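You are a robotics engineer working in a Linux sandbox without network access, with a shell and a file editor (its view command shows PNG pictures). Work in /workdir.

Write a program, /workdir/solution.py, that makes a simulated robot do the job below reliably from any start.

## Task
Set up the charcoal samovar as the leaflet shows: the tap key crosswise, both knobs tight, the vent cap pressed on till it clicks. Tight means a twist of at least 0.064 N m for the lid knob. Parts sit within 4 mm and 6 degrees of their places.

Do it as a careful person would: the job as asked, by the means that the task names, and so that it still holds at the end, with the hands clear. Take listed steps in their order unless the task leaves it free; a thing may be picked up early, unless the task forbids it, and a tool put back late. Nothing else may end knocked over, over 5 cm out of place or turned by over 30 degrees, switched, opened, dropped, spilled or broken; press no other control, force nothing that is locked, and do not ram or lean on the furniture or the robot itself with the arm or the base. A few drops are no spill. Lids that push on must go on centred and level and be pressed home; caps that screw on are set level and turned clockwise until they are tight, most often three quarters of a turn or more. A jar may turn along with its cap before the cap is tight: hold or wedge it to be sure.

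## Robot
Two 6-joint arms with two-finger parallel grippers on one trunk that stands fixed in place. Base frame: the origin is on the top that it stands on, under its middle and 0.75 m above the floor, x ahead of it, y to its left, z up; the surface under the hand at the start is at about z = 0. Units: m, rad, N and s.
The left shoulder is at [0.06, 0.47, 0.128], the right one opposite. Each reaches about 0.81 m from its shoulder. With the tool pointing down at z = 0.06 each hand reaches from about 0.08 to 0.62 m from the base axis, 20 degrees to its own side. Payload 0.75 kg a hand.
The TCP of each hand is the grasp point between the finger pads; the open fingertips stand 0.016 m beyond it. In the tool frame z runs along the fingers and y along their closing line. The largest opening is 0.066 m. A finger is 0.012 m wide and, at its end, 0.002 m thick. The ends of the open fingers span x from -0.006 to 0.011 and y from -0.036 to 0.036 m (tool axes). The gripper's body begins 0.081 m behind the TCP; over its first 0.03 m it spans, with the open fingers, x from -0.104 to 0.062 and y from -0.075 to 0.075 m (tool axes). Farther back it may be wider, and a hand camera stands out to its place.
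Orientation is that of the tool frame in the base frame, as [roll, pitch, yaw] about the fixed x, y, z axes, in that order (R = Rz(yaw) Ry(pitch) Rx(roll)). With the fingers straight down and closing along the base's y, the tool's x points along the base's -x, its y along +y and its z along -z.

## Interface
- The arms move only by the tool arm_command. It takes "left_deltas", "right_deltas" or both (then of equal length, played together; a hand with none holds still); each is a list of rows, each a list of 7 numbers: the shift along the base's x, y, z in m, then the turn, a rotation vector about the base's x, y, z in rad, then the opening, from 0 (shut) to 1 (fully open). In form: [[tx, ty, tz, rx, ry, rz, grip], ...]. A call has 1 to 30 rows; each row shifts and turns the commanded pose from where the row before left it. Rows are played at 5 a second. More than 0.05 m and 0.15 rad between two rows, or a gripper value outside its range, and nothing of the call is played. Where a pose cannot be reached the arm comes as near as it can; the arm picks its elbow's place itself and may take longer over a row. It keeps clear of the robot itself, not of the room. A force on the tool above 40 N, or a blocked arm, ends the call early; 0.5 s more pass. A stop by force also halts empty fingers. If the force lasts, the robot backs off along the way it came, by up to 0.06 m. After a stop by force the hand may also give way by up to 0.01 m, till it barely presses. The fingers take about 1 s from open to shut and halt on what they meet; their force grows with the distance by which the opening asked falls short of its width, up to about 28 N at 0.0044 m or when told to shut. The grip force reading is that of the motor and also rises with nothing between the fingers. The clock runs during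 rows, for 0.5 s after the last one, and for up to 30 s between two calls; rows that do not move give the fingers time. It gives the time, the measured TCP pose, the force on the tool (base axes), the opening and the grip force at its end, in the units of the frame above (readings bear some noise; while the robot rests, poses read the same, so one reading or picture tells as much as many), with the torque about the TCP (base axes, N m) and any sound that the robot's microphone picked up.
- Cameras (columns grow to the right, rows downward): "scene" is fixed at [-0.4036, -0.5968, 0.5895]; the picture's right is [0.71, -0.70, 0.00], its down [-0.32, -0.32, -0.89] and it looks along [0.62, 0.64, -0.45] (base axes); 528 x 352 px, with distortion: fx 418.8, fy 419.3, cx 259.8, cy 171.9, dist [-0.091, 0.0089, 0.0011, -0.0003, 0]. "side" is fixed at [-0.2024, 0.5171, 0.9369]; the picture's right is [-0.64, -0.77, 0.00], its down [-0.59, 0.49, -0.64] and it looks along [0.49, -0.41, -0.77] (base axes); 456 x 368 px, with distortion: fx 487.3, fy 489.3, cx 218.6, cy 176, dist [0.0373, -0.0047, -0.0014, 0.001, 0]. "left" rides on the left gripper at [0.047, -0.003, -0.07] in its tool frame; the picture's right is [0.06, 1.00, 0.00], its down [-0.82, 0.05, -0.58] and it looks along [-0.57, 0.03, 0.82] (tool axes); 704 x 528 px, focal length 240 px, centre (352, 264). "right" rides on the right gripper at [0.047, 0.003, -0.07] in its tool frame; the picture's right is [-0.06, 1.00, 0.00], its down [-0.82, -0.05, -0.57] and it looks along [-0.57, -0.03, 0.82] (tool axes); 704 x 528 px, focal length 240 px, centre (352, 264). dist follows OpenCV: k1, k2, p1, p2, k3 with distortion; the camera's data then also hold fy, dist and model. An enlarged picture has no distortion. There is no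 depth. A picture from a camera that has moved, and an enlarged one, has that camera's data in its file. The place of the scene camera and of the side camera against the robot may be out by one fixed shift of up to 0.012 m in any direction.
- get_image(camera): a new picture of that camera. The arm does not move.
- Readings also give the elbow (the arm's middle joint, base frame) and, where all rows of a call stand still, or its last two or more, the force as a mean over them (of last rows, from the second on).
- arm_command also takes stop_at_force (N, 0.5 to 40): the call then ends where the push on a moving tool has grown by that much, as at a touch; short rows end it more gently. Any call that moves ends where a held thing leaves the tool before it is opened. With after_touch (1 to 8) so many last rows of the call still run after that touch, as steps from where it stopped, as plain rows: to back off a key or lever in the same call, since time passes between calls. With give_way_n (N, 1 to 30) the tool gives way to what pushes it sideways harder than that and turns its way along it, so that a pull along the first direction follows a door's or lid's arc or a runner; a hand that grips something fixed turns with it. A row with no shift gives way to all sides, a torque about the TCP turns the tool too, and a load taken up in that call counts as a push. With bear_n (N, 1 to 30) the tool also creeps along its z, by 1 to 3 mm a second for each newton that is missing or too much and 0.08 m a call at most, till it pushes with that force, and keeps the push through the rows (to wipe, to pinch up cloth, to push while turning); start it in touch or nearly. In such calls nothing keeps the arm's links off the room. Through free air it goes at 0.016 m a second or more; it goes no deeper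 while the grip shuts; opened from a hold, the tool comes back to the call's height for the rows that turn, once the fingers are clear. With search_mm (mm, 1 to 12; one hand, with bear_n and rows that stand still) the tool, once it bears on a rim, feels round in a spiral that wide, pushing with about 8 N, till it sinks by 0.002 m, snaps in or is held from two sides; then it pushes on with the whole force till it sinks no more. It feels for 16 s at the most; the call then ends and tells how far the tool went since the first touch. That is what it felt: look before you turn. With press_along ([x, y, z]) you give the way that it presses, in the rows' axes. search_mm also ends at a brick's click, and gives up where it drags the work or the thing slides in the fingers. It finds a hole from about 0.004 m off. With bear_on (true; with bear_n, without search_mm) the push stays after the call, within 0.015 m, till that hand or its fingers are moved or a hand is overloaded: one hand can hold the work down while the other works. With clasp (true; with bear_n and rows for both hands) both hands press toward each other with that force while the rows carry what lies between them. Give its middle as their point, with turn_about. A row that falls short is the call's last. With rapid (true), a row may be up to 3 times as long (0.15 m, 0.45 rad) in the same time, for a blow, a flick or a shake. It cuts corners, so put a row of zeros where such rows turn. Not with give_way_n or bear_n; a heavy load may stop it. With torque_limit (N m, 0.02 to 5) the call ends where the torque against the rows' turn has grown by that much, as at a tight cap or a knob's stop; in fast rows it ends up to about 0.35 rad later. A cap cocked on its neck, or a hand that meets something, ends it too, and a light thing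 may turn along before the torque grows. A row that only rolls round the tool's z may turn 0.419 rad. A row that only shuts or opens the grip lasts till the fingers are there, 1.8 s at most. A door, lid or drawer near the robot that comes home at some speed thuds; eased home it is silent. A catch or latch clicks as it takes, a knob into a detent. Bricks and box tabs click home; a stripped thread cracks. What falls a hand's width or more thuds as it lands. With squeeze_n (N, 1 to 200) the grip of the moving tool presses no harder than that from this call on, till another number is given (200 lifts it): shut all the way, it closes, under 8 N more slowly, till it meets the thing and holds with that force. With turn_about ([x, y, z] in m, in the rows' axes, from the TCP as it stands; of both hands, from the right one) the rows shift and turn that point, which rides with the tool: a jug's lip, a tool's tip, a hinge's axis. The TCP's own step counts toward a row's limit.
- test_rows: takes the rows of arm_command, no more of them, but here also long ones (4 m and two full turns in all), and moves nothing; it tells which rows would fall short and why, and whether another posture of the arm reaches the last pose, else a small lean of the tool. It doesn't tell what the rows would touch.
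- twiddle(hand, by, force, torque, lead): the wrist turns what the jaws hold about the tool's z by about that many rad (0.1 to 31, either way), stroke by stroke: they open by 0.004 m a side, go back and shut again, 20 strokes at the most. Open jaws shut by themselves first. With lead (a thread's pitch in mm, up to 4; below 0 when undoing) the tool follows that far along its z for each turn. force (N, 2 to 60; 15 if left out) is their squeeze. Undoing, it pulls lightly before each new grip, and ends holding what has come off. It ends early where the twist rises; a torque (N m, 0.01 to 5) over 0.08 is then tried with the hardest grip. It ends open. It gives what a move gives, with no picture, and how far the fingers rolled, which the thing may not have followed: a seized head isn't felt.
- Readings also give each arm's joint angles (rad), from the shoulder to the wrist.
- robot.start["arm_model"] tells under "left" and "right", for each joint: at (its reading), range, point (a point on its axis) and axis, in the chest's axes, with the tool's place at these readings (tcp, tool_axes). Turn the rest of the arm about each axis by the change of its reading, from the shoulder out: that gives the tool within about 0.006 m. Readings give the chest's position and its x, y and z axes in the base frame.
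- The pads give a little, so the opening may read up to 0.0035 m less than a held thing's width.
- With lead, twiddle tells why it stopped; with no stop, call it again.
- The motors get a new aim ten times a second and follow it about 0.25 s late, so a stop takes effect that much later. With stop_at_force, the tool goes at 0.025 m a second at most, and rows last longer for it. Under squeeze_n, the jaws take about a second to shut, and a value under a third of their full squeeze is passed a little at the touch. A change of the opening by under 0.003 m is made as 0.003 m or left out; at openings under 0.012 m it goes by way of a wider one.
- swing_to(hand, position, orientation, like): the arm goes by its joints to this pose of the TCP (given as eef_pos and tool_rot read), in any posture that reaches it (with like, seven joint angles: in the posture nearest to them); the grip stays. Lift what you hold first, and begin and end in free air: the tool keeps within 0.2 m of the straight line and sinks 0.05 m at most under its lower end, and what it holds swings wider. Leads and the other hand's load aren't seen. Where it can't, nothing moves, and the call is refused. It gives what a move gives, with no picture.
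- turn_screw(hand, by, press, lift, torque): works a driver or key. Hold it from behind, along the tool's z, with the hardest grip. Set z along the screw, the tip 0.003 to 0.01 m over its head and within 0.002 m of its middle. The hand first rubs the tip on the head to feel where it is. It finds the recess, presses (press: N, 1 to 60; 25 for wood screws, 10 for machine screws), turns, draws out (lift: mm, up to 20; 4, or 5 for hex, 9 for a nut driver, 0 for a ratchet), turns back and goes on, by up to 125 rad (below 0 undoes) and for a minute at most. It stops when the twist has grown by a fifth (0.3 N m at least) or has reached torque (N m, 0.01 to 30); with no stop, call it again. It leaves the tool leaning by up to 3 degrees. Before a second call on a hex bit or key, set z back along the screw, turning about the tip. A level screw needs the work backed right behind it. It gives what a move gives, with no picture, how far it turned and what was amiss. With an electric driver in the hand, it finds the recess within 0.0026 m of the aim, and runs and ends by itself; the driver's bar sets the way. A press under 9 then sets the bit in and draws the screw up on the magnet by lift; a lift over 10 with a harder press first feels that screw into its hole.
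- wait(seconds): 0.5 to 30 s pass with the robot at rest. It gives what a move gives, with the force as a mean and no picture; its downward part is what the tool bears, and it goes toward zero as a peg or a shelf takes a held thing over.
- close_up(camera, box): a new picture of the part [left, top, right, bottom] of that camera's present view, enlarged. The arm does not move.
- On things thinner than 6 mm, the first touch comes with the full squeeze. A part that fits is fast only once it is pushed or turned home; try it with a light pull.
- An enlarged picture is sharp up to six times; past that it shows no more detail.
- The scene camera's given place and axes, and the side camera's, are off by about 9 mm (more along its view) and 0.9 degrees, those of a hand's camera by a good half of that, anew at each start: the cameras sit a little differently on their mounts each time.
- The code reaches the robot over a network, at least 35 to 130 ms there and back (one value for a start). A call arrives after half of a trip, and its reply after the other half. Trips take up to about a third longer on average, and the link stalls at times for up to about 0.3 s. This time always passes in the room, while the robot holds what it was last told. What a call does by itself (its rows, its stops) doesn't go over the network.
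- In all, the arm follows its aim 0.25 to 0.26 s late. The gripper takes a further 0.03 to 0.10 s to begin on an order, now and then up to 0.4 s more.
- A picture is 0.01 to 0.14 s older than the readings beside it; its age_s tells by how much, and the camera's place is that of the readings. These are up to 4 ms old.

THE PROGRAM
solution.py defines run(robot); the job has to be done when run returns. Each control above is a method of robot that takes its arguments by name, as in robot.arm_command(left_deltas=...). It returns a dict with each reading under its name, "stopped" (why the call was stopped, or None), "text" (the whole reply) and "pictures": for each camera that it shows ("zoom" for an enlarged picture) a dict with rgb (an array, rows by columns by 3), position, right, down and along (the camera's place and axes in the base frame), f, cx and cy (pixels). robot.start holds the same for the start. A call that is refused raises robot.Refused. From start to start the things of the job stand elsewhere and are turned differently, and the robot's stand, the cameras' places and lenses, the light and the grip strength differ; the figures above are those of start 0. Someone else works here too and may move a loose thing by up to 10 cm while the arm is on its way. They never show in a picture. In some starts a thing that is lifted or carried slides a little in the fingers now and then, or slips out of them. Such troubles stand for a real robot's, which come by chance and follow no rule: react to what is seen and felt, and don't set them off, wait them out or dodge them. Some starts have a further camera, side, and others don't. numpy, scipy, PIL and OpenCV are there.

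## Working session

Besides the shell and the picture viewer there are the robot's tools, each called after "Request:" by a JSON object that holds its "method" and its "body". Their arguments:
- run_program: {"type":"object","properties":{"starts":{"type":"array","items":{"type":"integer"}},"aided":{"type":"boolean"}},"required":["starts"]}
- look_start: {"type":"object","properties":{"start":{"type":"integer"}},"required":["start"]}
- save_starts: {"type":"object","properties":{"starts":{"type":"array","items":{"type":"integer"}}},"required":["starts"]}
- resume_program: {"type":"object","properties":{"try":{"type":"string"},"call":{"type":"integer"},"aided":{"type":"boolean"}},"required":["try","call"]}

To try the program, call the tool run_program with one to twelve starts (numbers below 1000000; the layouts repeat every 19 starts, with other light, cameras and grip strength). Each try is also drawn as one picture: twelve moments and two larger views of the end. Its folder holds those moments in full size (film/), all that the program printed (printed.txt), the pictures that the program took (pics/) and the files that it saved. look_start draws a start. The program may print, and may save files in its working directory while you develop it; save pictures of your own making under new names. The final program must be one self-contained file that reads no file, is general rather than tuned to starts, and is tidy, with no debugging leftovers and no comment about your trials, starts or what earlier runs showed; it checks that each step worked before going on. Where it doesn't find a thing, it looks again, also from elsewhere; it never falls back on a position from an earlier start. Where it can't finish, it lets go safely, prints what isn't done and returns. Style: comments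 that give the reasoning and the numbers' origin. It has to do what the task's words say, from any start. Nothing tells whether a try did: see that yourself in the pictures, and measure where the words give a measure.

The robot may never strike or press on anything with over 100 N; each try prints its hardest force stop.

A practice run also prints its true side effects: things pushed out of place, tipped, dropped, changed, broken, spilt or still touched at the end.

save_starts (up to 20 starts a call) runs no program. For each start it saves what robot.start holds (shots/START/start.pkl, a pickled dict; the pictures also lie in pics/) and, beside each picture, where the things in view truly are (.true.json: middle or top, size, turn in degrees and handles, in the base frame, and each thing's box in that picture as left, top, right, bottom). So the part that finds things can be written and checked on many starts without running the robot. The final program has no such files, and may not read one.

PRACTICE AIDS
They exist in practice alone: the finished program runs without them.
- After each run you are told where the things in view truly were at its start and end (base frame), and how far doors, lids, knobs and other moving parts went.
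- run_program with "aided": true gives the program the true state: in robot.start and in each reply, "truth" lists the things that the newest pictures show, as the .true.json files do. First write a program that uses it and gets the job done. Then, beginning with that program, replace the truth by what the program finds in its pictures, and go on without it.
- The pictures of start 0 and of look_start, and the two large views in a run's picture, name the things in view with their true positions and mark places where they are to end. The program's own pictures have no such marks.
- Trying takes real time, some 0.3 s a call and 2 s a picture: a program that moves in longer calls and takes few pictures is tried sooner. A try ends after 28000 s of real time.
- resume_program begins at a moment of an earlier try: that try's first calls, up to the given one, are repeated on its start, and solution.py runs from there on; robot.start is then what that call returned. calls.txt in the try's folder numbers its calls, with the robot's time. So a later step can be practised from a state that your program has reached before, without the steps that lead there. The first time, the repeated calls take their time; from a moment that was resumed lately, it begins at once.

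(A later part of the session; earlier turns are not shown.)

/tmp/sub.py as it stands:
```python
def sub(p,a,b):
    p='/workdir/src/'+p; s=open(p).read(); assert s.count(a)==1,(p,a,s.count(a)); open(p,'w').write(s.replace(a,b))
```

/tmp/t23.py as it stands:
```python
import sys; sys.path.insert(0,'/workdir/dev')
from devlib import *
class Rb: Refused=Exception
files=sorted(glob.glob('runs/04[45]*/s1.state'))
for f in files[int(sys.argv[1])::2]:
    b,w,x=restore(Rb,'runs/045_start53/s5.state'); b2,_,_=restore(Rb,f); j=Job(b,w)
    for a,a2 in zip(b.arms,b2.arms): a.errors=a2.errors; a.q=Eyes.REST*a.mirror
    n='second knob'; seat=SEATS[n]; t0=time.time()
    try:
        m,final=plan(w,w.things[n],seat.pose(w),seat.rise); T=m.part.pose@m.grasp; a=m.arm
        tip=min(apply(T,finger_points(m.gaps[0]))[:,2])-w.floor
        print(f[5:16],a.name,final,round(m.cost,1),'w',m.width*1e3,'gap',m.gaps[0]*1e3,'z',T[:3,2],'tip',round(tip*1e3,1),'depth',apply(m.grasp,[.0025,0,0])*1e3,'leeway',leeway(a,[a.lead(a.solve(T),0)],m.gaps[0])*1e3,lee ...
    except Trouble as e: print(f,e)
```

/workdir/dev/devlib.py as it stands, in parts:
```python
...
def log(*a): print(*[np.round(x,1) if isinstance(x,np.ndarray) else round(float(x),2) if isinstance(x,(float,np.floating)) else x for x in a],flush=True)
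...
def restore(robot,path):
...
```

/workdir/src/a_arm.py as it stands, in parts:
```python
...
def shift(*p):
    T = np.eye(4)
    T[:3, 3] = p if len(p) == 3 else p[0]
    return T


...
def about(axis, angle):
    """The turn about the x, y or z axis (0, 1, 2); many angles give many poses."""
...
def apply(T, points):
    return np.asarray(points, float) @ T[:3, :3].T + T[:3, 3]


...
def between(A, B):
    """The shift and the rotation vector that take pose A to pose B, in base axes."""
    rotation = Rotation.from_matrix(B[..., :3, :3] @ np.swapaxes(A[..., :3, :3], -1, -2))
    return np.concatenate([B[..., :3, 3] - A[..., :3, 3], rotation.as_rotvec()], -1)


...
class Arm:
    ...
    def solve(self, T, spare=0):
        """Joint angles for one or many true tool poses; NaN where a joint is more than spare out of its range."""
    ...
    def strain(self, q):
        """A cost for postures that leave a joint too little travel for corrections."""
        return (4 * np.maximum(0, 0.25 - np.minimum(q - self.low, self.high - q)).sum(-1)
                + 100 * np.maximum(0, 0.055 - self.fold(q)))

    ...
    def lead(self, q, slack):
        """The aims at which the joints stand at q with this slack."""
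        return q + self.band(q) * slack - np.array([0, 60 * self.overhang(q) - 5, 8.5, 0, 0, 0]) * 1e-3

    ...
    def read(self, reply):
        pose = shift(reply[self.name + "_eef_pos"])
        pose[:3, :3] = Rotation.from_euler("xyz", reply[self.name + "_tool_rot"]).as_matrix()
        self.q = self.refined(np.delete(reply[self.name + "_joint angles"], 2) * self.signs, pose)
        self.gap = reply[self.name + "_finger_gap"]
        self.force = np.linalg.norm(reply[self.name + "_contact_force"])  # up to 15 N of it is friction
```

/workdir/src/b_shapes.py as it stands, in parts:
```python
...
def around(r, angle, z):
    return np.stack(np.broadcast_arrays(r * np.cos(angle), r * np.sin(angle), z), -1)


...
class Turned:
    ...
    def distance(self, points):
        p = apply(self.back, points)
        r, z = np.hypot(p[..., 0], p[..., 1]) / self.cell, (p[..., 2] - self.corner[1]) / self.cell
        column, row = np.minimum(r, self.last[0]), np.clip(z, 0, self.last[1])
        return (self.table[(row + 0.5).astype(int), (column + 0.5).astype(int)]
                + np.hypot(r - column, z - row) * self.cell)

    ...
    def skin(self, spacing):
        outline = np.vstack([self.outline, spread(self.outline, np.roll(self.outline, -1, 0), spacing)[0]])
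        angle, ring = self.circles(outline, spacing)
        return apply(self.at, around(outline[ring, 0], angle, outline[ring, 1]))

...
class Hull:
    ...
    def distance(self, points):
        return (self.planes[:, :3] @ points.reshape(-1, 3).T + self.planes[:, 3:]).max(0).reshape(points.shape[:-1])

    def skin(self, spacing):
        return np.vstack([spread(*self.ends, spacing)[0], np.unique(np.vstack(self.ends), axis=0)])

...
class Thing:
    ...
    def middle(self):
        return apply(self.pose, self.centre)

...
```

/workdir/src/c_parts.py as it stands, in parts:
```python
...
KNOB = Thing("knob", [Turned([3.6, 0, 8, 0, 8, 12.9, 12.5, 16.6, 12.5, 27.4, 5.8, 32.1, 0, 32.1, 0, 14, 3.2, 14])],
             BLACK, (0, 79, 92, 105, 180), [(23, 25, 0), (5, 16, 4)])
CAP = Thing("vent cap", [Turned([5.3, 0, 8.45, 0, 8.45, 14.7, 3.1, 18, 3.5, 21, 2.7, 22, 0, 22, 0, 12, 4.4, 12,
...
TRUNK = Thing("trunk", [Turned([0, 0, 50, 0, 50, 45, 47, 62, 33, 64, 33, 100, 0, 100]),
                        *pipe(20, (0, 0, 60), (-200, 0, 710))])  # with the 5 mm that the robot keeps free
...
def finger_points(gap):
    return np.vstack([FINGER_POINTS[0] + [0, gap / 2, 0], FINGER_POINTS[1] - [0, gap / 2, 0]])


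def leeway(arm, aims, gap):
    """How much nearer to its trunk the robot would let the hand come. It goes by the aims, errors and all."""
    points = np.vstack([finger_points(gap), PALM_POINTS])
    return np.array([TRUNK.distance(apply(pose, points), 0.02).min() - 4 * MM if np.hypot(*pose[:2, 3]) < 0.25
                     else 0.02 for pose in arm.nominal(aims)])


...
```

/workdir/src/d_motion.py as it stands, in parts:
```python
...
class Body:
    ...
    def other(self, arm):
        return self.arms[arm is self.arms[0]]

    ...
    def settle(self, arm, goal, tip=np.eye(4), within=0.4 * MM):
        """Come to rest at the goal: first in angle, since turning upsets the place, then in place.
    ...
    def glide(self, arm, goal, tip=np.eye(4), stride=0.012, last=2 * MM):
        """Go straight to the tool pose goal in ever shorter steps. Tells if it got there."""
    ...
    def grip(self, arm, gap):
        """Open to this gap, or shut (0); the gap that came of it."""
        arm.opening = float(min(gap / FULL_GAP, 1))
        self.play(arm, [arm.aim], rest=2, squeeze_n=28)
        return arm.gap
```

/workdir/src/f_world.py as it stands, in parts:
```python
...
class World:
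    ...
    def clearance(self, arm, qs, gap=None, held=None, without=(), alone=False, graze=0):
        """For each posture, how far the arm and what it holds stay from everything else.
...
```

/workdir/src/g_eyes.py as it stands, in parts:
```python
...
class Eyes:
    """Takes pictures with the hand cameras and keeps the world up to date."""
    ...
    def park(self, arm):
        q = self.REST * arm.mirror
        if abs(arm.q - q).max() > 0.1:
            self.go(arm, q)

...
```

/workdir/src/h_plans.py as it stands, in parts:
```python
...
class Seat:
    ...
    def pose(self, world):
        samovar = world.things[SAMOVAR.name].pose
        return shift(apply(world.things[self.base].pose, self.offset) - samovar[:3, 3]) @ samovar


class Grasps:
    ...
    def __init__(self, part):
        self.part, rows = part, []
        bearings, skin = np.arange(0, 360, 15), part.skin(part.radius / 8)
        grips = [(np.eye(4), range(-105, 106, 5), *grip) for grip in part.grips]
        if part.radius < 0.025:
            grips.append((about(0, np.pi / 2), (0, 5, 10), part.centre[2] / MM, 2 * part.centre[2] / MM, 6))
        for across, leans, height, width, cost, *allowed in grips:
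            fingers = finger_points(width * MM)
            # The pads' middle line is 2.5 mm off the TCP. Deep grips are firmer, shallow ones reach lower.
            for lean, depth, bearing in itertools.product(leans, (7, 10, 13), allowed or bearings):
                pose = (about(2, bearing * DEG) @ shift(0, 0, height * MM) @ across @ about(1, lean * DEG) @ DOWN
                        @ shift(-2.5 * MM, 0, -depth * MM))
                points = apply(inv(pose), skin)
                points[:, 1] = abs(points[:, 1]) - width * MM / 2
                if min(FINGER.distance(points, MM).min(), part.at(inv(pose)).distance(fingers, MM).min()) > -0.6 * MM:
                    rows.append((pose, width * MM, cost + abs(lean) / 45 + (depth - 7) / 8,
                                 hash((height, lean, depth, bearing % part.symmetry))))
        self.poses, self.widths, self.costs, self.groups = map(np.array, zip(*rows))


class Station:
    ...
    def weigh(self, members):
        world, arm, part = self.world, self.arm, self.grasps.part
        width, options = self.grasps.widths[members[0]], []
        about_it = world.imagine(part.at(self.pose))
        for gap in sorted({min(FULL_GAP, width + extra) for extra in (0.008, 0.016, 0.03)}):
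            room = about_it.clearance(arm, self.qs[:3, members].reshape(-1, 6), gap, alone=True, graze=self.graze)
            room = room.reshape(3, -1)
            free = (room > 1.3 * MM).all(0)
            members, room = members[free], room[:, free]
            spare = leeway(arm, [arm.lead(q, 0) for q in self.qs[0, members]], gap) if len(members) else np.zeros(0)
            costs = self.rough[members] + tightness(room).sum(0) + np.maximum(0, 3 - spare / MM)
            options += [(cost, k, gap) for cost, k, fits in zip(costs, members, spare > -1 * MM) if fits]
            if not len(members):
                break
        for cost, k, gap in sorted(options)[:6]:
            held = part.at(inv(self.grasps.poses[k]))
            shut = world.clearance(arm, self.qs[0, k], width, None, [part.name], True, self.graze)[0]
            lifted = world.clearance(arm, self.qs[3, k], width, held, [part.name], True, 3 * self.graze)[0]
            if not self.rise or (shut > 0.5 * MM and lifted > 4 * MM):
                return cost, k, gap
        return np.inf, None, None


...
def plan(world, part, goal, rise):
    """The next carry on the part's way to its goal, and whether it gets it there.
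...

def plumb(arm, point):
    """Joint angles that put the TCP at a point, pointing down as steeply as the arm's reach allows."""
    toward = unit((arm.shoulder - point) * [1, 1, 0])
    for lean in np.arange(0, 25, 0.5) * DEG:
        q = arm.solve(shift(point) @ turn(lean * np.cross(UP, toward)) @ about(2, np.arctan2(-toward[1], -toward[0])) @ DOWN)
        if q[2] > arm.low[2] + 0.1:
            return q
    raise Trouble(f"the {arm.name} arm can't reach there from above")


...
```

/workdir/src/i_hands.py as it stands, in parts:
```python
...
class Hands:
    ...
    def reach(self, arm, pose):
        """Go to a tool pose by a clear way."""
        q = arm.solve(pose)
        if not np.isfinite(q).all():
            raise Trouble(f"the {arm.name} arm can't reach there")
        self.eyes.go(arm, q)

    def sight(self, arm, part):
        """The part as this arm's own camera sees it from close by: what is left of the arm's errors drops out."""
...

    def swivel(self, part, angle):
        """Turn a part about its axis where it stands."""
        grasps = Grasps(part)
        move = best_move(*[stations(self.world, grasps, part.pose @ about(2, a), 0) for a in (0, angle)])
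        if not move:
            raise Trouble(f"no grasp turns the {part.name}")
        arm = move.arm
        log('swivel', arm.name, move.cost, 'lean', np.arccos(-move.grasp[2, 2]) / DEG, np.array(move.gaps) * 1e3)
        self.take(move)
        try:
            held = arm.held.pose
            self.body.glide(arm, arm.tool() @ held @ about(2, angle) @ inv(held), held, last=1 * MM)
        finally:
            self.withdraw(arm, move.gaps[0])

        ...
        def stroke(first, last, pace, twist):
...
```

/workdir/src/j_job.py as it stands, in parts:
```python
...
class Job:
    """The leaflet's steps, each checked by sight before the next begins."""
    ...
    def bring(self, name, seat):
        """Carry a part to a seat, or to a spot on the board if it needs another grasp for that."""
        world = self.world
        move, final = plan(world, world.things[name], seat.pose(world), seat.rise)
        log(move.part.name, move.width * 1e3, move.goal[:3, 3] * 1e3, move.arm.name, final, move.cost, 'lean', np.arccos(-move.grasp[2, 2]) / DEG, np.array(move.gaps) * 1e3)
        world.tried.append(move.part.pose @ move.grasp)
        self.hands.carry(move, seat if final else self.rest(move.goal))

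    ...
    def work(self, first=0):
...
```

```bash
cd /workdir; cat > /tmp/e2.py <<'E'
import sys; sys.path.insert(0,'/tmp')
from sub import sub
sub('c_parts.py','(5, 16, 4)])','(3, 16, 4)])')
sub('c_parts.py','.min() - 4 * MM if','.min() - 2.5 * MM if')
sub('h_plans.py','range(-105, 106, 5)','range(-120, 121, 5)')
sub('h_plans.py','(0.008, 0.016, 0.03)','(0.008 - self.graze / 2, 0.016, 0.03)')
E
python3 /tmp/e2.py; sed -i "s#runs/04\[45\]\*#runs/04[345]*#" /tmp/t23.py; python3 /tmp/t23.py 0 & python3 /tmp/t23.py 1; wait
```

```text
043_start12 left False 9.4 w 16.0 gap 22.25 z [-0.47  0.3  -0.83] tip -0.6 depth [-11.26   6.5    3.  ] leeway [5.14] [7.12] 33s
043_start14 left False 11.3 w 16.0 gap 22.25 z [-0.47  0.3  -0.83] tip -0.6 depth [-11.26   6.5    3.  ] leeway [1.04] [3.3] 33s
043_start3/ left False 9.5 w 16.0 gap 22.25 z [-0.47  0.3  -0.83] tip -0.6 depth [-11.26   6.5    3.  ] leeway [2.73] [4.85] 34s
043_start34 left False 9.4 w 16.0 gap 22.25 z [-0.47  0.3  -0.83] tip -0.6 depth [-11.26   6.5    3.  ] leeway [6.] [7.97] 34s
043_start8/ left False 9.4 w 16.0 gap 22.25 z [-0.47  0.3  -0.83] tip -0.6 depth [-11.26   6.5    3.  ] leeway [4.29] [5.84] 33s
044_start20 left False 10.2 w 16.0 gap 22.25 z [-0.47  0.3  -0.83] tip -0.6 depth [-11.26   6.5    3.  ] leeway [2.03] [4.43] 33s
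runs/043_start5/s1.state no grasp takes the second knob to its place
044_start19 left False 9.3 w 16.0 gap 22.25 z [-0.47  0.3  -0.83] tip -0.6 depth [-11.26   6.5    3.  ] leeway [5.28] [7.26] 34s
044_start23 left False 12.0 w 16.0 gap 22.25 z [-0.47  0.3  -0.83] tip -0.6 depth [-11.26   6.5    3.  ] leeway [0.33] [2.31] 34s
044_start22 left False 9.6 w 16.0 gap 22.25 z [-0.47  0.3  -0.83] tip -0.6 depth [-11.26   6.5    3.  ] leeway [2.59] [4.71] 35s
044_start32 left False 11.9 w 16.0 gap 22.25 z [-0.54  0.26 -0.8 ] tip -1.0 depth [-11.22   6.48   1.87] leeway [0.89] [3.3] 35s
044_start26 left False 11.1 w 16.0 gap 22.25 z [-0.47  0.3  -0.83] tip -0.6 depth [-11.26   6.5    3.  ] leeway [1.18] [3.44] 34s
045_start31 left False 9.4 w 16.0 gap 22.25 z [-0.47  0.3  -0.83] tip -0.6 depth [-11.26   6.5    3.  ] leeway [5.7] [7.54] 33s
045_start35 left False 9.7 w 16.0 gap 22.25 z [-0.47  0.3  -0.83] tip -0.6 depth [-11.26   6.5    3.  ] leeway [2.59] [4.85] 34s
runs/045_start24/s1.state no grasp takes the second knob to its place
045_start33 left False 11.0 w 16.0 gap 22.25 z [-0.47  0.3  -0.83] tip -0.6 depth [-11.26   6.5    3.  ] leeway [1.32] [3.58] 34s
045_start42 left False 12.6 w 16.0 gap 22.25 z [-0.47  0.3  -0.83] tip -0.6 depth [-11.26   6.5    3.  ] leeway [-0.24] [1.88] 33s
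045_start41 left False 9.6 w 16.0 gap 22.25 z [-0.47  0.3  -0.83] tip -0.6 depth [-11.26   6.5    3.  ] leeway [2.59] [4.71] 34s
045_start53 left False 9.4 w 16.0 gap 22.25 z [-0.47  0.3  -0.83] tip -0.6 depth [-11.26   6.5    3.  ] leeway [5.42] [7.4] 33s
045_start46 left False 9.4 w 16.0 gap 22.25 z [-0.47  0.3  -0.83] tip -0.6 depth [-11.26   6.5    3.  ] leeway [4.29] [5.84] 27s
```

```bash
cd /workdir; cat > /tmp/e3.py <<'E'
import sys; sys.path.insert(0,'/tmp')
from sub import sub
sub('c_parts.py','(3, 16, 4)])','(5, 16, 4)])')
sub('h_plans.py','range(-120, 121, 5)','range(-105, 106, 5)')
sub('h_plans.py','(0.008 - self.graze / 2, 0.016, 0.03)','(0.008, 0.016, 0.03)')
sub('h_plans.py','''def plumb(arm, point):''','''def raking(world, part):
    """How shut fingertips, let down behind a part that lies against the trunk, best draw it off.

    Returns the arm, the tool's pose behind the part and the stroke; None if there is no room for that.
    """
    random, count = world.random, 60000
    outward = np.arctan2(part.middle[1], part.middle[0])
    tips = part.middle + random.uniform(-1, 1, (count, 3)) * [0.025, 0.025, 0.006]
    strokes = around(0.028, outward + random.uniform(-1, 1, count), 0)
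    swept = tips + strokes * np.linspace(0, 1, 15)[:, None, None]
    bites = -part.distance(swept.reshape(-1, 3), 0).reshape(-1, count).sum(0)  # how squarely they meet it
    tools = (about(2, outward + random.uniform(-1.3, 1.3, count)) @ about(1, random.uniform(0.2, 0.8, count))
             @ about(2, random.uniform(-np.pi, np.pi, count)) @ DOWN)
    tools[:, :3, 3] = tips - tools[:, :3, :3] @ [2.5 * MM, 0, 0.016]
    some = np.flatnonzero((bites > 5 * MM) & (part.distance(tips) > 3 * MM) & (TRUNK.distance(tips) > 2 * MM))
    options = []
    for arm, k in itertools.product(world.arms, some):
        qs = arm.solve(np.array([shift(step) @ tools[k] for step in (0 * UP, 0.005 * UP, 0.025 * UP,
                                                                     strokes[k] + 0.025 * UP, strokes[k])]))
        if (np.isfinite(qs).all() and (spare := leeway(arm, [arm.lead(q, 0) for q in qs], 0).min()) > -2 * MM
                and world.clearance(arm, qs[:3], 0, alone=True).min() > 1 * MM
                and world.clearance(arm, qs[3], 0.03, alone=True)[0] > 6 * MM
                and world.clearance(arm, qs[4], 0, without=[part.name], alone=True)[0] > 2 * MM):
            cost = arm.strain(qs).max() + max(0, 3 - spare / MM) - bites[k] / 0.01
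            options.append((cost, arm, tools[k], strokes[k]))
    log('raking', len(some), len(options), sorted(o[0] for o in options)[:1])
    return min(options, key=lambda option: option[0])[1:] if options else None


def plumb(arm, point):''')
sub('i_hands.py','''    def swivel(self, part, angle):''','''    def rake(self, part, arm, tool, stroke):
        """Draw a part along the table with the shut fingertips."""
        body, above = self.body, 0.025 * UP
        self.eyes.park(body.other(arm))
        body.grip(arm, 0.03)
        self.reach(arm, shift(stroke + above) @ tool)
        tool = shift(self.sight(arm, part).middle - part.middle) @ tool
        body.grip(arm, 0)
        body.settle(arm, shift(above) @ tool)
        for step in (0 * UP, stroke, stroke + above):
            body.glide(arm, shift(step) @ tool, stride=4 * MM)
            log(' rake', between(arm.tool(), shift(step) @ tool) * 1e3)
        self.world.things[part.name] = part.at(shift(0.8 * stroke) @ part.pose, rough=True)

    def swivel(self, part, angle):''')
sub('j_job.py','''        world = self.world
        move, final = plan(world, world.things[name], seat.pose(world), seat.rise)
''','''        world, part = self.world, self.world.things[name]
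        cornered = part.radius < 0.025 and TRUNK.distance(apply(part.pose, part.skin(3 * MM))).min() < 0
        if cornered and (way := raking(world, part)):  # there the fingers couldn't get well round it
            self.hands.rake(part, *way)
            return
        move, final = plan(world, part, seat.pose(world), seat.rise)
''')
E
python3 /tmp/e3.py; cat > /tmp/t26.py <<'E'
import sys; sys.path.insert(0,'/workdir/dev')
from devlib import *
class Rb: Refused=Exception
files=sorted(glob.glob('runs/04[345]*/s1.state'))
for f in files[int(sys.argv[1])::2]:
    b,w,x=restore(Rb,'runs/045_start53/s5.state'); b2,_,_=restore(Rb,f); j=Job(b,w)
    for a,a2 in zip(b.arms,b2.arms): a.errors=a2.errors; a.q=Eyes.REST*a.mirror
    K=w.things['second knob']; t0=time.time(); r=raking(w,K)
    if r:
        a,T,s=r; tip=apply(T,[.0025,0,.016])
        print(f[5:16],a.name,'z',T[:3,2],'x',T[:3,0],'tip',tip*1e3,apply(inv(K.pose),tip)*1e3,'stroke',s*1e3,'leeway',leeway(a,[a.lead(a.solve(T),0)],0)*1e3,'%.0fs'%(time.time()-t0),flush=True)
E
python3 /tmp/t26.py 0 > /tmp/o0 & python3 /tmp/t26.py 1 >/tmp/o1; wait; cat /tmp/o0 /tmp/o1
```

```text
raking 1129 14 [np.float64(-0.8173015715468877)]
043_start12 left z [-0.44  0.25 -0.86] x [ 0.67 -0.54 -0.5 ] tip [ 35.95 -46.51   5.93] [10.87  5.43 36.44] stroke [25.44 11.69  0.  ] leeway [6.13] 6s
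raking 1129 23 [np.float64(-1.517060599871911)]
043_start3/ right z [-0.39  0.44 -0.81] x [-0.56  0.59  0.59] tip [ 39.86 -46.49  15.09] [ 1.15  7.43 35.7 ] stroke [25.62 11.3   0.  ] leeway [3.16] 7s
raking 1129 17 [np.float64(-0.8756475198209277)]
043_start5/ right z [-0.17  0.47 -0.87] x [-0.98 -0.01  0.19] tip [ 29.94 -50.89   8.52] [10.33  5.78 44.29] stroke [25.67 11.19  0.  ] leeway [3.44] 5s
raking 1129 13 [np.float64(-1.050665217995527)]
044_start19 left z [-0.44  0.25 -0.86] x [ 0.67 -0.54 -0.5 ] tip [ 35.95 -46.51   5.93] [10.87  5.43 36.44] stroke [25.44 11.69  0.  ] leeway [6.83] 6s
raking 1129 23 [np.float64(-1.517060599871911)]
044_start22 right z [-0.39  0.44 -0.81] x [-0.56  0.59  0.59] tip [ 39.86 -46.49  15.09] [ 1.15  7.43 35.7 ] stroke [25.62 11.3   0.  ] leeway [3.02] 7s
raking 1129 22 [np.float64(-1.108229424415054)]
044_start26 right z [-0.39  0.44 -0.81] x [-0.56  0.59  0.59] tip [ 39.86 -46.49  15.09] [ 1.15  7.43 35.7 ] stroke [25.62 11.3   0.  ] leeway [2.59] 6s
raking 1129 17 [np.float64(-0.8778697249655483)]
045_start24 right z [-0.17  0.47 -0.87] x [-0.98 -0.01  0.19] tip [ 29.94 -50.89   8.52] [10.33  5.78 44.29] stroke [25.67 11.19  0.  ] leeway [3.44] 5s
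raking 1129 20 [np.float64(-1.517060599871911)]
045_start33 right z [-0.39  0.44 -0.81] x [-0.56  0.59  0.59] tip [ 39.86 -46.49  15.09] [ 1.15  7.43 35.7 ] stroke [25.62 11.3   0.  ] leeway [5.28] 6s
raking 1129 23 [np.float64(-1.517060599871911)]
045_start41 right z [-0.39  0.44 -0.81] x [-0.56  0.59  0.59] tip [ 39.86 -46.49  15.09] [ 1.15  7.43 35.7 ] stroke [25.62 11.3   0.  ] leeway [3.02] 7s
raking 1129 10 [np.float64(-0.7903286439194037)]
045_start46 right z [-0.59  0.4  -0.7 ] x [ 0.8   0.21 -0.56] tip [ 58.48 -12.32  12.96] [ -5.6  -10.99   2.02] stroke [  4.33 -27.66   0.  ] leeway [4.71] 5s
raking 1129 19 [np.float64(-1.517060599871911)]
043_start14 right z [-0.39  0.44 -0.81] x [-0.56  0.59  0.59] tip [ 39.86 -46.49  15.09] [ 1.15  7.43 35.7 ] stroke [25.62 11.3   0.  ] leeway [4.57] 6s
raking 1129 10 [np.float64(-1.0100869803054708)]
043_start34 left z [-0.44  0.25 -0.86] x [ 0.67 -0.54 -0.5 ] tip [ 35.95 -46.51   5.93] [10.87  5.43 36.44] stroke [25.44 11.69  0.  ] leeway [6.27] 5s
raking 1129 10 [np.float64(-0.7549130016626115)]
043_start8/ right z [-0.59  0.4  -0.7 ] x [ 0.8   0.21 -0.56] tip [ 58.48 -12.32  12.96] [ -5.6  -10.99   2.02] stroke [  4.33 -27.66   0.  ] leeway [4.71] 5s
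raking 1129 23 [np.float64(-1.517060599871911)]
044_start20 right z [-0.39  0.44 -0.81] x [-0.56  0.59  0.59] tip [ 39.86 -46.49  15.09] [ 1.15  7.43 35.7 ] stroke [25.62 11.3   0.  ] leeway [4.85] 7s
raking 1129 18 [np.float64(-0.9749352999239291)]
044_start23 left z [-0.44  0.25 -0.86] x [ 0.67 -0.54 -0.5 ] tip [ 35.95 -46.51   5.93] [10.87  5.43 36.44] stroke [25.44 11.69  0.  ] leeway [3.58] 6s
raking 1129 24 [np.float64(-2.662473736174046)]
044_start32 right z [-0.29  0.57 -0.77] x [ 0.77 -0.34 -0.54] tip [ 37.16 -45.82  13.3 ] [ 3.4   5.41 37.04] stroke [25.57 11.41  0.  ] leeway [3.16] 7s
raking 1129 11 [np.float64(-0.8205202779802286)]
045_start31 left z [-0.44  0.25 -0.86] x [ 0.67 -0.54 -0.5 ] tip [ 35.95 -46.51   5.93] [10.87  5.43 36.44] stroke [25.44 11.69  0.  ] leeway [6.41] 6s
raking 1129 19 [np.float64(-1.023119532998276)]
045_start35 left z [-0.44  0.25 -0.86] x [ 0.67 -0.54 -0.5 ] tip [ 35.95 -46.51   5.93] [10.87  5.43 36.44] stroke [25.44 11.69  0.  ] leeway [6.55] 6s
raking 1129 18 [np.float64(-1.108229424415054)]
045_start42 right z [-0.39  0.44 -0.81] x [-0.56  0.59  0.59] tip [ 39.86 -46.49  15.09] [ 1.15  7.43 35.7 ] stroke [25.62 11.3   0.  ] leeway [2.59] 6s
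raking 1129 10 [np.float64(-0.9871852886156461)]
045_start53 left z [-0.44  0.25 -0.86] x [ 0.67 -0.54 -0.5 ] tip [ 35.95 -46.51   5.93] [10.87  5.43 36.44] stroke [25.44 11.69  0.  ] leeway [5.84] 6s
```

```bash
cd /workdir; cat > /tmp/e4.py <<'E'
import sys,re; sys.path.insert(0,'/tmp')
p='/workdir/src/h_plans.py'; s=open(p).read()
a=s.index('    random, count = world.random, 60000'); b=s.index("    log('raking'")
s=s[:a]+'''    random, outward = world.random, np.arctan2(part.middle[1], part.middle[0])
    tips = part.middle + random.uniform(-1, 1, (300000, 3)) * [0.025, 0.025, 0.006]
    tips = tips[(abs(part.distance(tips) - 5 * MM) < 2 * MM) & (TRUNK.distance(tips) > 4 * MM)]
    bearing, lean, roll, way = random.uniform([-1.3, 0.2, -np.pi, -0.6], [1.3, 0.8, np.pi, 0.6], (len(tips), 4)).T
    tools = about(2, outward + bearing) @ about(1, lean) @ about(2, roll) @ DOWN
    tools[:, :3, 3] = tips - tools[:, :3, :3] @ [2.5 * MM, 0, 0.016]
    strokes = around(0.028, outward + way, 0)
    # How deeply they would run through it if it stayed, in mm, summed along the stroke.
    bites = sum(-part.distance(tips + share * strokes, 0) for share in np.linspace(0, 1, 15)) / MM
    some, options = np.flatnonzero(bites > 4), []
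    for arm in world.arms:
        for k in some[world.clearance(arm, arm.solve(tools[some]), 0, alone=True) > 1 * MM]:
            steps = [0 * UP, 0.005 * UP, 0.025 * UP, strokes[k] + 0.025 * UP, strokes[k]]
            qs = arm.solve(np.array([shift(step) @ tools[k] for step in steps]))
            if (world.clearance(arm, qs[1:3], 0, alone=True).min() > 1 * MM
                    and world.clearance(arm, qs[3], 0.03, alone=True)[0] > 6 * MM
                    and world.clearance(arm, qs[4], 0, without=[part.name], alone=True)[0] > 2 * MM):
                spare = leeway(arm, [arm.lead(q, 0) for q in qs], 0).min()
                options.append((arm.strain(qs).max() + max(0, 3 - spare / MM) - bites[k] / 8, arm, tools[k], strokes[k]))
'''+s[b:]
open(p,'w').write(s)
E
python3 /tmp/e4.py; python3 /tmp/t26.py 0 > /tmp/o0 & python3 /tmp/t26.py 1 >/tmp/o1; wait; cat /tmp/o0 /tmp/o1 | paste - - | sed 's/np.float64//' | cut -c1-230
```

```text
raking 1207 3 [(3.607269331745675)]	043_start12 right z [-0.45  0.37 -0.81] x [ 0.89  0.2  -0.41] tip [ 57.17 -11.28  12.05] [ -4.57 -12.56   2.29] stroke [ 15.22 -23.5    0.  ] leeway [-1.79] 3s
raking 1207 3 [(-1.185623887067777)]	043_start3/ right z [-0.45  0.37 -0.81] x [ 0.89  0.2  -0.41] tip [ 57.17 -11.28  12.05] [ -4.57 -12.56   2.29] stroke [ 15.22 -23.5    0.  ] leeway [3.86] 3s
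raking 1207 3 [(4.7763278634788975)]	043_start5/ right z [-0.48  0.4  -0.78] x [-0.46  0.64  0.62] tip [ 36.32 -43.96  14.96] [ 1.74  3.38 37.17] stroke [27.93  1.97  0.  ] leeway [-2.78] 3s
raking 1207 3 [(0.07173542581293724)]	044_start19 right z [-0.45  0.37 -0.81] x [ 0.89  0.2  -0.41] tip [ 57.17 -11.28  12.05] [ -4.57 -12.56   2.29] stroke [ 15.22 -23.5    0.  ] leeway [1.74] 2s
raking 1207 3 [(-1.185623887067777)]	044_start22 right z [-0.45  0.37 -0.81] x [ 0.89  0.2  -0.41] tip [ 57.17 -11.28  12.05] [ -4.57 -12.56   2.29] stroke [ 15.22 -23.5    0.  ] leeway [3.86] 2s
raking 1207 3 [(-1.185623887067777)]	044_start26 right z [-0.45  0.37 -0.81] x [ 0.89  0.2  -0.41] tip [ 57.17 -11.28  12.05] [ -4.57 -12.56   2.29] stroke [ 15.22 -23.5    0.  ] leeway [5.28] 2s
raking 1207 3 [(4.917749219716208)]	045_start24 right z [-0.48  0.4  -0.78] x [-0.46  0.64  0.62] tip [ 36.32 -43.96  14.96] [ 1.74  3.38 37.17] stroke [27.93  1.97  0.  ] leeway [-2.92] 2s
raking 1207 3 [(-0.8805263860134831)]	045_start33 right z [-0.48  0.4  -0.78] x [-0.46  0.64  0.62] tip [ 36.32 -43.96  14.96] [ 1.74  3.38 37.17] stroke [27.93  1.97  0.  ] leeway [2.87] 3s
raking 1207 3 [(-1.185623887067777)]	045_start41 right z [-0.45  0.37 -0.81] x [ 0.89  0.2  -0.41] tip [ 57.17 -11.28  12.05] [ -4.57 -12.56   2.29] stroke [ 15.22 -23.5    0.  ] leeway [3.86] 2s
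raking 1207 3 [(1.6273703444233418)]	045_start46 right z [-0.45  0.37 -0.81] x [ 0.89  0.2  -0.41] tip [ 57.17 -11.28  12.05] [ -4.57 -12.56   2.29] stroke [ 15.22 -23.5    0.  ] leeway [0.33] 2s
raking 1207 3 [(-0.3148409610642453)]	043_start14 right z [-0.48  0.4  -0.78] x [-0.46  0.64  0.62] tip [ 36.32 -43.96  14.96] [ 1.74  3.38 37.17] stroke [27.93  1.97  0.  ] leeway [2.31] 3s
raking 1207 3 [(2.758741194321818)]	043_start34 right z [-0.45  0.37 -0.81] x [ 0.89  0.2  -0.41] tip [ 57.17 -11.28  12.05] [ -4.57 -12.56   2.29] stroke [ 15.22 -23.5    0.  ] leeway [-0.94] 3s
raking 1207 3 [(1.6273703444233418)]	043_start8/ right z [-0.45  0.37 -0.81] x [ 0.89  0.2  -0.41] tip [ 57.17 -11.28  12.05] [ -4.57 -12.56   2.29] stroke [ 15.22 -23.5    0.  ] leeway [0.47] 3s
raking 1207 3 [(-0.8409824869864959)]	044_start20 right z [-0.5   0.3  -0.81] x [ 0.84  0.4  -0.37] tip [ 56.53 -13.89  14.42] [ -6.36 -10.75   4.81] stroke [ 12.52 -25.05   0.  ] leeway [3.3] 2s
raking 1207 3 [(1.7461891622305385)]	044_start23 right z [-0.5   0.3  -0.81] x [ 0.84  0.4  -0.37] tip [ 56.53 -13.89  14.42] [ -6.36 -10.75   4.81] stroke [ 12.52 -25.05   0.  ] leeway [1.04] 2s
raking 1207 3 [(-1.185623887067777)]	044_start32 right z [-0.45  0.37 -0.81] x [ 0.89  0.2  -0.41] tip [ 57.17 -11.28  12.05] [ -4.57 -12.56   2.29] stroke [ 15.22 -23.5    0.  ] leeway [4.57] 2s
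raking 1207 3 [(4.596145038589131)]	045_start31 right z [-0.5   0.3  -0.81] x [ 0.84  0.4  -0.37] tip [ 56.53 -13.89  14.42] [ -6.36 -10.75   4.81] stroke [ 12.52 -25.05   0.  ] leeway [-2.08] 2s
raking 1207 3 [(-0.7767927116109199)]	045_start35 right z [-0.45  0.37 -0.81] x [ 0.89  0.2  -0.41] tip [ 57.17 -11.28  12.05] [ -4.57 -12.56   2.29] stroke [ 15.22 -23.5    0.  ] leeway [2.59] 3s
raking 1207 3 [(1.1260760318158485)]	045_start42 right z [-0.5   0.3  -0.81] x [ 0.84  0.4  -0.37] tip [ 56.53 -13.89  14.42] [ -6.36 -10.75   4.81] stroke [ 12.52 -25.05   0.  ] leeway [1.6] 2s
raking 1207 3 [(2.0516344131352704)]	045_start53 right z [-0.45  0.37 -0.81] x [ 0.89  0.2  -0.41] tip [ 57.17 -11.28  12.05] [ -4.57 -12.56   2.29] stroke [ 15.22 -23.5    0.  ] leeway [-0.1] 2s
```

```bash
cd /workdir; cat > /tmp/t27.py <<'E'
import sys; sys.path.insert(0,'/workdir/dev')
from devlib import *
class Rb: Refused=Exception
b,world,x=restore(Rb,'runs/045_start53/s5.state'); part=world.things['second knob']
for a in b.arms: a.q=Eyes.REST*a.mirror
print({n:(t.middle*1e3).round() for n,t in world.things.items()})
random, outward = world.random, np.arctan2(part.middle[1], part.middle[0])
tips = part.middle + random.uniform(-1, 1, (600000, 3)) * [0.025, 0.025, 0.006]
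tips = tips[(abs(part.distance(tips) - 5 * MM) < 2 * MM) & (TRUNK.distance(tips) > 4 * MM)]
bearing, lean, roll, way = random.uniform([-1.5, 0.2, -np.pi, -0.6], [1.5, 1.1, np.pi, 0.6], (len(tips), 4)).T
tools = about(2, outward + bearing) @ about(1, lean) @ about(2, roll) @ DOWN
tools[:, :3, 3] = tips - tools[:, :3, :3] @ [2.5 * MM, 0, 0.016]
strokes = around(0.028, outward + way, 0)
bites = sum(-part.distance(tips + share * strokes, 0) for share in np.linspace(0, 1, 15)) / MM
some=np.flatnonzero(bites>4); print(len(tips),len(some))
L=apply(inv(part.pose),tips[some]); print(np.histogram(L[:,2]*1e3,np.arange(-10,50,5)))
P=finger_points(0)
dp=np.array([part.distance(apply(T,P)).min() for T in tools[some]]); dt=np.array([TRUNK.distance(apply(T,P)).min() for T in tools[some]])
print('part ok',(dp>.001).sum(),'trunk ok',(dt>.001).sum(),'both',((dp>.001)&(dt>.001)).sum())
ok=(dp>.001)&(dt>.001)
for arm in world.arms:
    q=arm.solve(tools[some]); c=world.clearance(arm,q,0,alone=True); print(arm.name,'reach',(np.isfinite(q).all(1)&ok).sum(),'clear',(c>.001).sum())
    for i in np.flatnonzero(c>.001)[:25]:
        k=some[i]; print('  ',L[i]*1e3,np.array([bearing[k],lean[k],roll[k],way[k],bites[k],dt[i]*1e3,c[i]*1e3]))
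E
python3 /tmp/t27.py
```

```text
{'samovar': array([310.,  22., 130.]), 'board': array([274.,  23.,   2.]), 'key stand': array([180., 149.,  18.]), 'crown': array([128., 255.,  27.]), 'teapot': array([ 383., -191.,   44.]), 'teapot lid': array([ 207., -226.,   24.]), 'second knob': array([ 52., -30.,  11.]), 'vent cap': array([ 234., -111.,   15.]), 'tap key': array([191.,  22., 144.]), 'ring lid': array([309.,  22., 200.]), 'leaflet': array([550., 315., 133.])}
89204 2406
(array([   0,   15,  852, 1068,   63,    0,    0,    0,   62,  346,    0]), array([-10,  -5,   0,   5,  10,  15,  20,  25,  30,  35,  40,  45]))
part ok 203 trunk ok 770 both 78
left reach 65 clear 2
   [ -5.2  -12.72   0.9 ] [-0.19  0.5  -2.36 -0.6   9.91  3.54  2.63]
   [ -6.16 -13.29   3.15] [ 0.5   0.44  1.19 -0.45  5.64  3.54  1.68]
right reach 61 clear 4
   [ -5.2  -12.72   0.9 ] [-0.19  0.5  -2.36 -0.6   9.91  3.54  2.63]
   [ -6.16 -13.29   3.15] [ 0.5   0.44  1.19 -0.45  5.64  3.54  1.68]
   [  2.21 -14.12   1.29] [ 0.33  0.67  3.08 -0.52  5.76  1.7   1.56]
   [ -2.94 -12.88   1.15] [ 0.1   0.85 -2.44 -0.45  4.68  4.1   1.44]
```

```bash
cd /workdir; cat >> /tmp/t27.py <<'E'
print('---')
P2=P[P[:,2]>.012]
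dp2=np.array([part.distance(apply(T,P2)).min() for T in tools[some]]); ok=(dp2>.001)&(dt>.001); print(ok.sum())
PP=[apply(T,PALM_POINTS) for T in tools[some][ok]]
print('palm trunk',sum(TRUNK.distance(p).min()<.0055 for p in PP),'palm samovar',sum(world.things['samovar'].distance(p).min()<.009 for p in PP))
for arm in world.arms:
    q=arm.solve(tools[some]); c=world.clearance(arm,q,0,without=[part.name],alone=True,graze=.0035); m=ok&(c>.001); print(arm.name,'reach',(np.isfinite(q).all(1)&ok).sum(),'clear',m.sum())
    for i in sorted(np.flatnonzero(m),key=lambda i:-dt[i])[:12]:
        k=some[i]; print('  ',L[i]*1e3,np.array([bearing[k],lean[k],roll[k],way[k],bites[k],dt[i]*1e3,c[i]*1e3,dp[i]*1e3]))
E
python3 /tmp/t27.py | sed -n '/---/,$p'
```

```text
---
130
palm trunk 0 palm samovar 67
left reach 80 clear 5
   [ -3.07 -11.71   0.82] [-0.25  0.58 -1.97 -0.6   6.19  3.68  7.18 -0.84]
   [ -5.2  -12.72   0.9 ] [-0.19  0.5  -2.36 -0.6   9.91  3.54  7.04  2.63]
   [ -6.16 -13.29   3.15] [ 0.5   0.44  1.19 -0.45  5.64  3.54  3.21  1.68]
   [ -0.3  -14.26   1.62] [-0.1   0.57 -1.75 -0.5   5.52  2.12  5.62 -2.4 ]
   [ -4.38 -11.71   0.5 ] [-0.44  0.52 -2.01 -0.53  7.68  1.7   5.2  -0.6 ]
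right reach 111 clear 14
   [ -2.94 -12.88   1.15] [ 0.1   0.85 -2.44 -0.45  4.68  4.1   4.    1.44]
   [ -3.51 -11.46   1.3 ] [-0.71  0.92 -2.18 -0.58  7.2   3.68  1.3  -5.16]
   [ -3.07 -11.71   0.82] [-0.25  0.58 -1.97 -0.6   6.19  3.68  7.18 -0.84]
   [ -5.2  -12.72   0.9 ] [-0.19  0.5  -2.36 -0.6   9.91  3.54  7.04  2.63]
   [ -6.16 -13.29   3.15] [ 0.5   0.44  1.19 -0.45  5.64  3.54  3.21  1.68]
   [  2.05 -10.79   2.39] [-0.53  0.8   1.01 -0.44  5.64  2.83  3.03 -6.96]
   [ -2.95 -12.83   3.1 ] [-0.22  0.75 -2.41 -0.53  7.44  2.26  5.76 -0.7 ]
   [ 7.45  3.22 36.41] [ 0.45  0.82  3.    0.59  6.99  1.98  5.48 -4.44]
   [ -1.42 -12.23   3.6 ] [-0.32  0.8  -2.26 -0.33  5.05  1.98  5.48 -4.08]
   [ 3.1   1.97 36.83] [-0.44  0.95  2.74  0.56 13.98  1.98  5.48  0.17]
   [ -4.38 -11.71   0.5 ] [-0.44  0.52 -2.01 -0.53  7.68  1.7   5.2  -0.6 ]
   [  2.21 -14.12   1.29] [ 0.33  0.67  3.08 -0.52  5.76  1.7   2.2   1.56]
```

```bash
cd /workdir; cat > /tmp/e5.py <<'E'
import sys,re; sys.path.insert(0,'/tmp')
p='/workdir/src/h_plans.py'; s=open(p).read()
a=s.index('    random, outward = world.random'); b=s.index("    log('raking'")
s=s[:a]+'''    random, outward = world.random, np.arctan2(part.middle[1], part.middle[0])
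    tips = part.middle + random.uniform([-0.025, -0.025, -0.004], [0.025, 0.025, 0.002], (50000, 3))
    tips = tips[abs(part.distance(tips) - 4.5 * MM) < 1 * MM]
    strokes = around(0.028, outward + random.uniform(-0.6, 0.6, len(tips)), 0)
    # Of the strokes that would run well into the part, take those that begin farthest from the trunk.
    biting = np.flatnonzero(np.min([part.distance(tips + share * strokes) for share in (0.2, 0.3, 0.4)], 0) < 0)
    some = biting[np.argsort(-TRUNK.distance(tips[biting]))[:5]].repeat(300)
    bearing, lean, roll = random.uniform([-1.3, 0.3, -np.pi], [1.3, 0.8, np.pi], (len(some), 3)).T
    tools = about(2, outward + bearing) @ about(1, lean) @ about(2, roll) @ DOWN
    tools[:, :3, 3] = tips[some] - tools[:, :3, :3] @ [2.5 * MM, 0, 0.016]
    options = []
    for arm, (tool, stroke) in itertools.product(world.arms, zip(tools, strokes[some])):
        qs = arm.solve(np.array([shift(step) @ tool for step in (0 * UP, 0.025 * UP, stroke, stroke + 0.025 * UP)]))
        if (np.isfinite(qs).all() and part.distance(apply(tool, finger_points(0))).min() > 0
                and world.clearance(arm, qs, 0, None, [part.name], True, 3.5 * MM).min() > 2 * MM
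                and world.clearance(arm, qs[3], 0.03, alone=True)[0] > 6 * MM):
            spare = leeway(arm, [arm.lead(q, 0) for q in qs], 0).min()
            options.append((arm.strain(qs).max() - min(spare / MM, 4), arm, tool, stroke))
'''+s[b:]
open(p,'w').write(s)
E
python3 /tmp/e5.py; python3 /tmp/t26.py 0 > /tmp/o0 & python3 /tmp/t26.py 1 >/tmp/o1; wait; cat /tmp/o0 /tmp/o1 | paste - - | sed 's/np.float64//' | cut -c1-230
```

```text
raking 1500 69 [(-4.0)]	043_start12 left z [-0.42  0.14 -0.9 ] x [ 0.91  0.14 -0.4 ] tip [ 58.75 -12.74  13.04] [ -5.69 -10.49   2.05] stroke [ 13.43 -24.57   0.  ] leeway [4.85] 3s
raking 1500 70 [(-4.0)]	043_start3/ right z [-0.33  0.44 -0.84] x [-0.94 -0.08  0.33] tip [ 60.51 -10.83  10.92] [ -4.29 -11.1   -0.94] stroke [ 12.28 -25.16   0.  ] leeway [6.98] 3s
raking 1500 74 [(-3.665723760255039)]	043_start5/ right z [ 0.04  0.45 -0.89] x [-0.63  0.71  0.32] tip [ 39.16 -45.68  10.12] [ 5.99  6.43 34.52] stroke [27.97  1.22  0.  ] leeway [5.84] 4s
raking 1500 69 [(-4.0)]	044_start19 left z [-0.42  0.14 -0.9 ] x [ 0.91  0.14 -0.4 ] tip [ 58.75 -12.74  13.04] [ -5.69 -10.49   2.05] stroke [ 13.43 -24.57   0.  ] leeway [5.7] 4s
raking 1500 70 [(-4.0)]	044_start22 right z [-0.33  0.44 -0.84] x [-0.94 -0.08  0.33] tip [ 60.51 -10.83  10.92] [ -4.29 -11.1   -0.94] stroke [ 12.28 -25.16   0.  ] leeway [6.98] 3s
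raking 1500 72 [(-4.0)]	044_start26 right z [-0.33  0.44 -0.84] x [-0.94 -0.08  0.33] tip [ 60.51 -10.83  10.92] [ -4.29 -11.1   -0.94] stroke [ 12.28 -25.16   0.  ] leeway [8.39] 4s
raking 1500 74 [(-3.665518583714836)]	045_start24 right z [ 0.04  0.45 -0.89] x [-0.63  0.71  0.32] tip [ 39.16 -45.68  10.12] [ 5.99  6.43 34.52] stroke [27.97  1.22  0.  ] leeway [5.84] 3s
raking 1500 72 [(-4.0)]	045_start33 right z [-0.43  0.45 -0.78] x [ 0.5  -0.6  -0.62] tip [ 39.16 -45.68  10.12] [ 5.99  6.43 34.52] stroke [27.97  1.22  0.  ] leeway [4.29] 3s
raking 1500 70 [(-4.0)]	045_start41 right z [-0.33  0.44 -0.84] x [-0.94 -0.08  0.33] tip [ 60.51 -10.83  10.92] [ -4.29 -11.1   -0.94] stroke [ 12.28 -25.16   0.  ] leeway [6.98] 4s
raking 1500 72 [(-4.0)]	045_start46 left z [-0.42  0.14 -0.9 ] x [ 0.91  0.14 -0.4 ] tip [ 58.75 -12.74  13.04] [ -5.69 -10.49   2.05] stroke [ 13.43 -24.57   0.  ] leeway [4.29] 4s
raking 1500 71 [(-4.0)]	043_start14 right z [-0.48  0.39 -0.78] x [-0.72  0.33  0.61] tip [ 39.16 -45.68  10.12] [ 5.99  6.43 34.52] stroke [27.97  1.22  0.  ] leeway [5.84] 3s
raking 1500 70 [(-4.0)]	043_start34 left z [-0.29  0.23 -0.93] x [ 0.86  0.49 -0.15] tip [ 60.51 -10.83  10.92] [ -4.29 -11.1   -0.94] stroke [ 12.28 -25.16   0.  ] leeway [4.55] 4s
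raking 1500 72 [(-4.0)]	043_start8/ left z [-0.42  0.14 -0.9 ] x [ 0.91  0.14 -0.4 ] tip [ 58.75 -12.74  13.04] [ -5.69 -10.49   2.05] stroke [ 13.43 -24.57   0.  ] leeway [4.29] 4s
raking 1500 71 [(-4.0)]	044_start20 right z [-0.33  0.44 -0.84] x [-0.94 -0.08  0.33] tip [ 60.51 -10.83  10.92] [ -4.29 -11.1   -0.94] stroke [ 12.28 -25.16   0.  ] leeway [5.] 4s
raking 1500 72 [(-4.0)]	044_start23 right z [-0.37  0.29 -0.88] x [ 0.89 -0.16 -0.42] tip [ 60.51 -10.83  10.92] [ -4.29 -11.1   -0.94] stroke [ 12.28 -25.16   0.  ] leeway [4.43] 3s
raking 1500 72 [(-4.0)]	044_start32 right z [-0.29  0.23 -0.93] x [ 0.86  0.49 -0.15] tip [ 60.51 -10.83  10.92] [ -4.29 -11.1   -0.94] stroke [ 12.28 -25.16   0.  ] leeway [4.08] 4s
raking 1500 69 [(-4.0)]	045_start31 left z [-0.42  0.14 -0.9 ] x [ 0.91  0.14 -0.4 ] tip [ 58.75 -12.74  13.04] [ -5.69 -10.49   2.05] stroke [ 13.43 -24.57   0.  ] leeway [5.42] 3s
raking 1500 70 [(-4.0)]	045_start35 right z [-0.33  0.44 -0.84] x [-0.94 -0.08  0.33] tip [ 60.51 -10.83  10.92] [ -4.29 -11.1   -0.94] stroke [ 12.28 -25.16   0.  ] leeway [5.28] 3s
raking 1500 72 [(-4.0)]	045_start42 right z [-0.41  0.35 -0.84] x [ 0.9   0.02 -0.43] tip [ 60.51 -10.83  10.92] [ -4.29 -11.1   -0.94] stroke [ 12.28 -25.16   0.  ] leeway [4.01] 4s
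raking 1500 71 [(-4.0)]	045_start53 left z [-0.42  0.14 -0.9 ] x [ 0.91  0.14 -0.4 ] tip [ 58.75 -12.74  13.04] [ -5.69 -10.49   2.05] stroke [ 13.43 -24.57   0.  ] leeway [6.13] 4s
```

```bash
cd /workdir; cat > /tmp/e6.py <<'E'
import sys; sys.path.insert(0,'/tmp')
from sub import sub
sub('h_plans.py','''    tips = tips[abs(part.distance(tips) - 4.5 * MM) < 1 * MM]
''','''    apart, nearer = part.distance(tips), part.distance(tips + around(2 * MM, outward, 0))
    tips = tips[(abs(apart - 4.5 * MM) < 1 * MM) & (nearer < apart - 1.1 * MM)]  # just behind it
''')
E
python3 /tmp/e6.py; python3 /tmp/t26.py 0 > /tmp/o0 & python3 /tmp/t26.py 1 >/tmp/o1; wait; cat /tmp/o0 /tmp/o1 | paste - - | sed 's/np.float64//' | cut -c1-50,100-230
cat > solution.py <<'E'
import sys; sys.path.insert(0,'/workdir/dev')
from devlib import *
def run(robot):
    b,w,extra=restore(robot,'/workdir/runs/045_start53/s5.state'); j=Job(b,w); j.found=extra['found']; j.steps=j.steps[:6]; j.work(5)
E
```

```text
raking 1500 66 [(-4.0)]	043_start12 left z [-0.4  1.17  11.19] [ -4.38 -11.15  -0.22] stroke [ 13.69 -24.42   0.  ] leeway [5.7] 4s
raking 1500 67 [(-4.0)]	043_start3/ right z [-0.3411.17  11.19] [ -4.38 -11.15  -0.22] stroke [ 13.69 -24.42   0.  ] leeway [5.1] 4s
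raking 1500 67 [(-2.025483399593905)]	043_start5/  tip [ 59.92 -11.17  11.19] [ -4.38 -11.15  -0.22] stroke [ 13.69 -24.42   0.  ] leeway [2.03] 4s
raking 1500 67 [(-4.0)]	044_start19 left z [-0.34 1.17  11.19] [ -4.38 -11.15  -0.22] stroke [ 13.69 -24.42   0.  ] leeway [4.1] 4s
raking 1500 67 [(-4.0)]	044_start22 right z [-0.3411.17  11.19] [ -4.38 -11.15  -0.22] stroke [ 13.69 -24.42   0.  ] leeway [5.] 4s
raking 1500 69 [(-4.0)]	044_start26 right z [-0.3411.17  11.19] [ -4.38 -11.15  -0.22] stroke [ 13.69 -24.42   0.  ] leeway [6.55] 4s
raking 1500 67 [(-1.7426406871192857)]	045_start24] tip [ 59.92 -11.17  11.19] [ -4.38 -11.15  -0.22] stroke [ 13.69 -24.42   0.  ] leeway [1.74] 4s
raking 1500 68 [(-3.4396969619670004)]	045_start33] tip [ 59.92 -11.17  11.19] [ -4.38 -11.15  -0.22] stroke [ 13.69 -24.42   0.  ] leeway [3.44] 4s
raking 1500 67 [(-4.0)]	045_start41 right z [-0.3411.17  11.19] [ -4.38 -11.15  -0.22] stroke [ 13.69 -24.42   0.  ] leeway [5.] 4s
raking 1500 70 [(-4.0)]	045_start46 left z [-0.4  1.17  11.19] [ -4.38 -11.15  -0.22] stroke [ 13.69 -24.42   0.  ] leeway [4.85] 4s
raking 1500 68 [(-2.7325901807804525)]	043_start14] tip [ 59.92 -11.17  11.19] [ -4.38 -11.15  -0.22] stroke [ 13.69 -24.42   0.  ] leeway [2.73] 4s
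raking 1500 69 [(-4.0)]	043_start34 left z [-0.29 1.17  11.19] [ -4.38 -11.15  -0.22] stroke [ 13.69 -24.42   0.  ] leeway [4.5] 4s
raking 1500 70 [(-4.0)]	043_start8/ left z [-0.4  1.17  11.19] [ -4.38 -11.15  -0.22] stroke [ 13.69 -24.42   0.  ] leeway [4.85] 4s
raking 1500 71 [(-4.0)]	044_start20 right z [-0.3411.17  11.19] [ -4.38 -11.15  -0.22] stroke [ 13.69 -24.42   0.  ] leeway [5.28] 4s
raking 1500 65 [(-4.0)]	044_start23 right z [-0.4 11.17  11.19] [ -4.38 -11.15  -0.22] stroke [ 13.69 -24.42   0.  ] leeway [5.] 4s
raking 1500 67 [(-4.0)]	044_start32 right z [-0.3411.17  11.19] [ -4.38 -11.15  -0.22] stroke [ 13.69 -24.42   0.  ] leeway [6.13] 4s
raking 1500 67 [(-4.0)]	045_start31 left z [-0.34 1.17  11.19] [ -4.38 -11.15  -0.22] stroke [ 13.69 -24.42   0.  ] leeway [4.15] 4s
raking 1500 66 [(-4.0)]	045_start35 right z [-0.3411.17  11.19] [ -4.38 -11.15  -0.22] stroke [ 13.69 -24.42   0.  ] leeway [4.38] 4s
raking 1500 65 [(-4.0)]	045_start42 right z [-0.4 11.17  11.19] [ -4.38 -11.15  -0.22] stroke [ 13.69 -24.42   0.  ] leeway [5.7] 4s
raking 1500 69 [(-4.0)]	045_start53 left z [-0.34 1.17  11.19] [ -4.38 -11.15  -0.22] stroke [ 13.69 -24.42   0.  ] leeway [4.55] 4s
```

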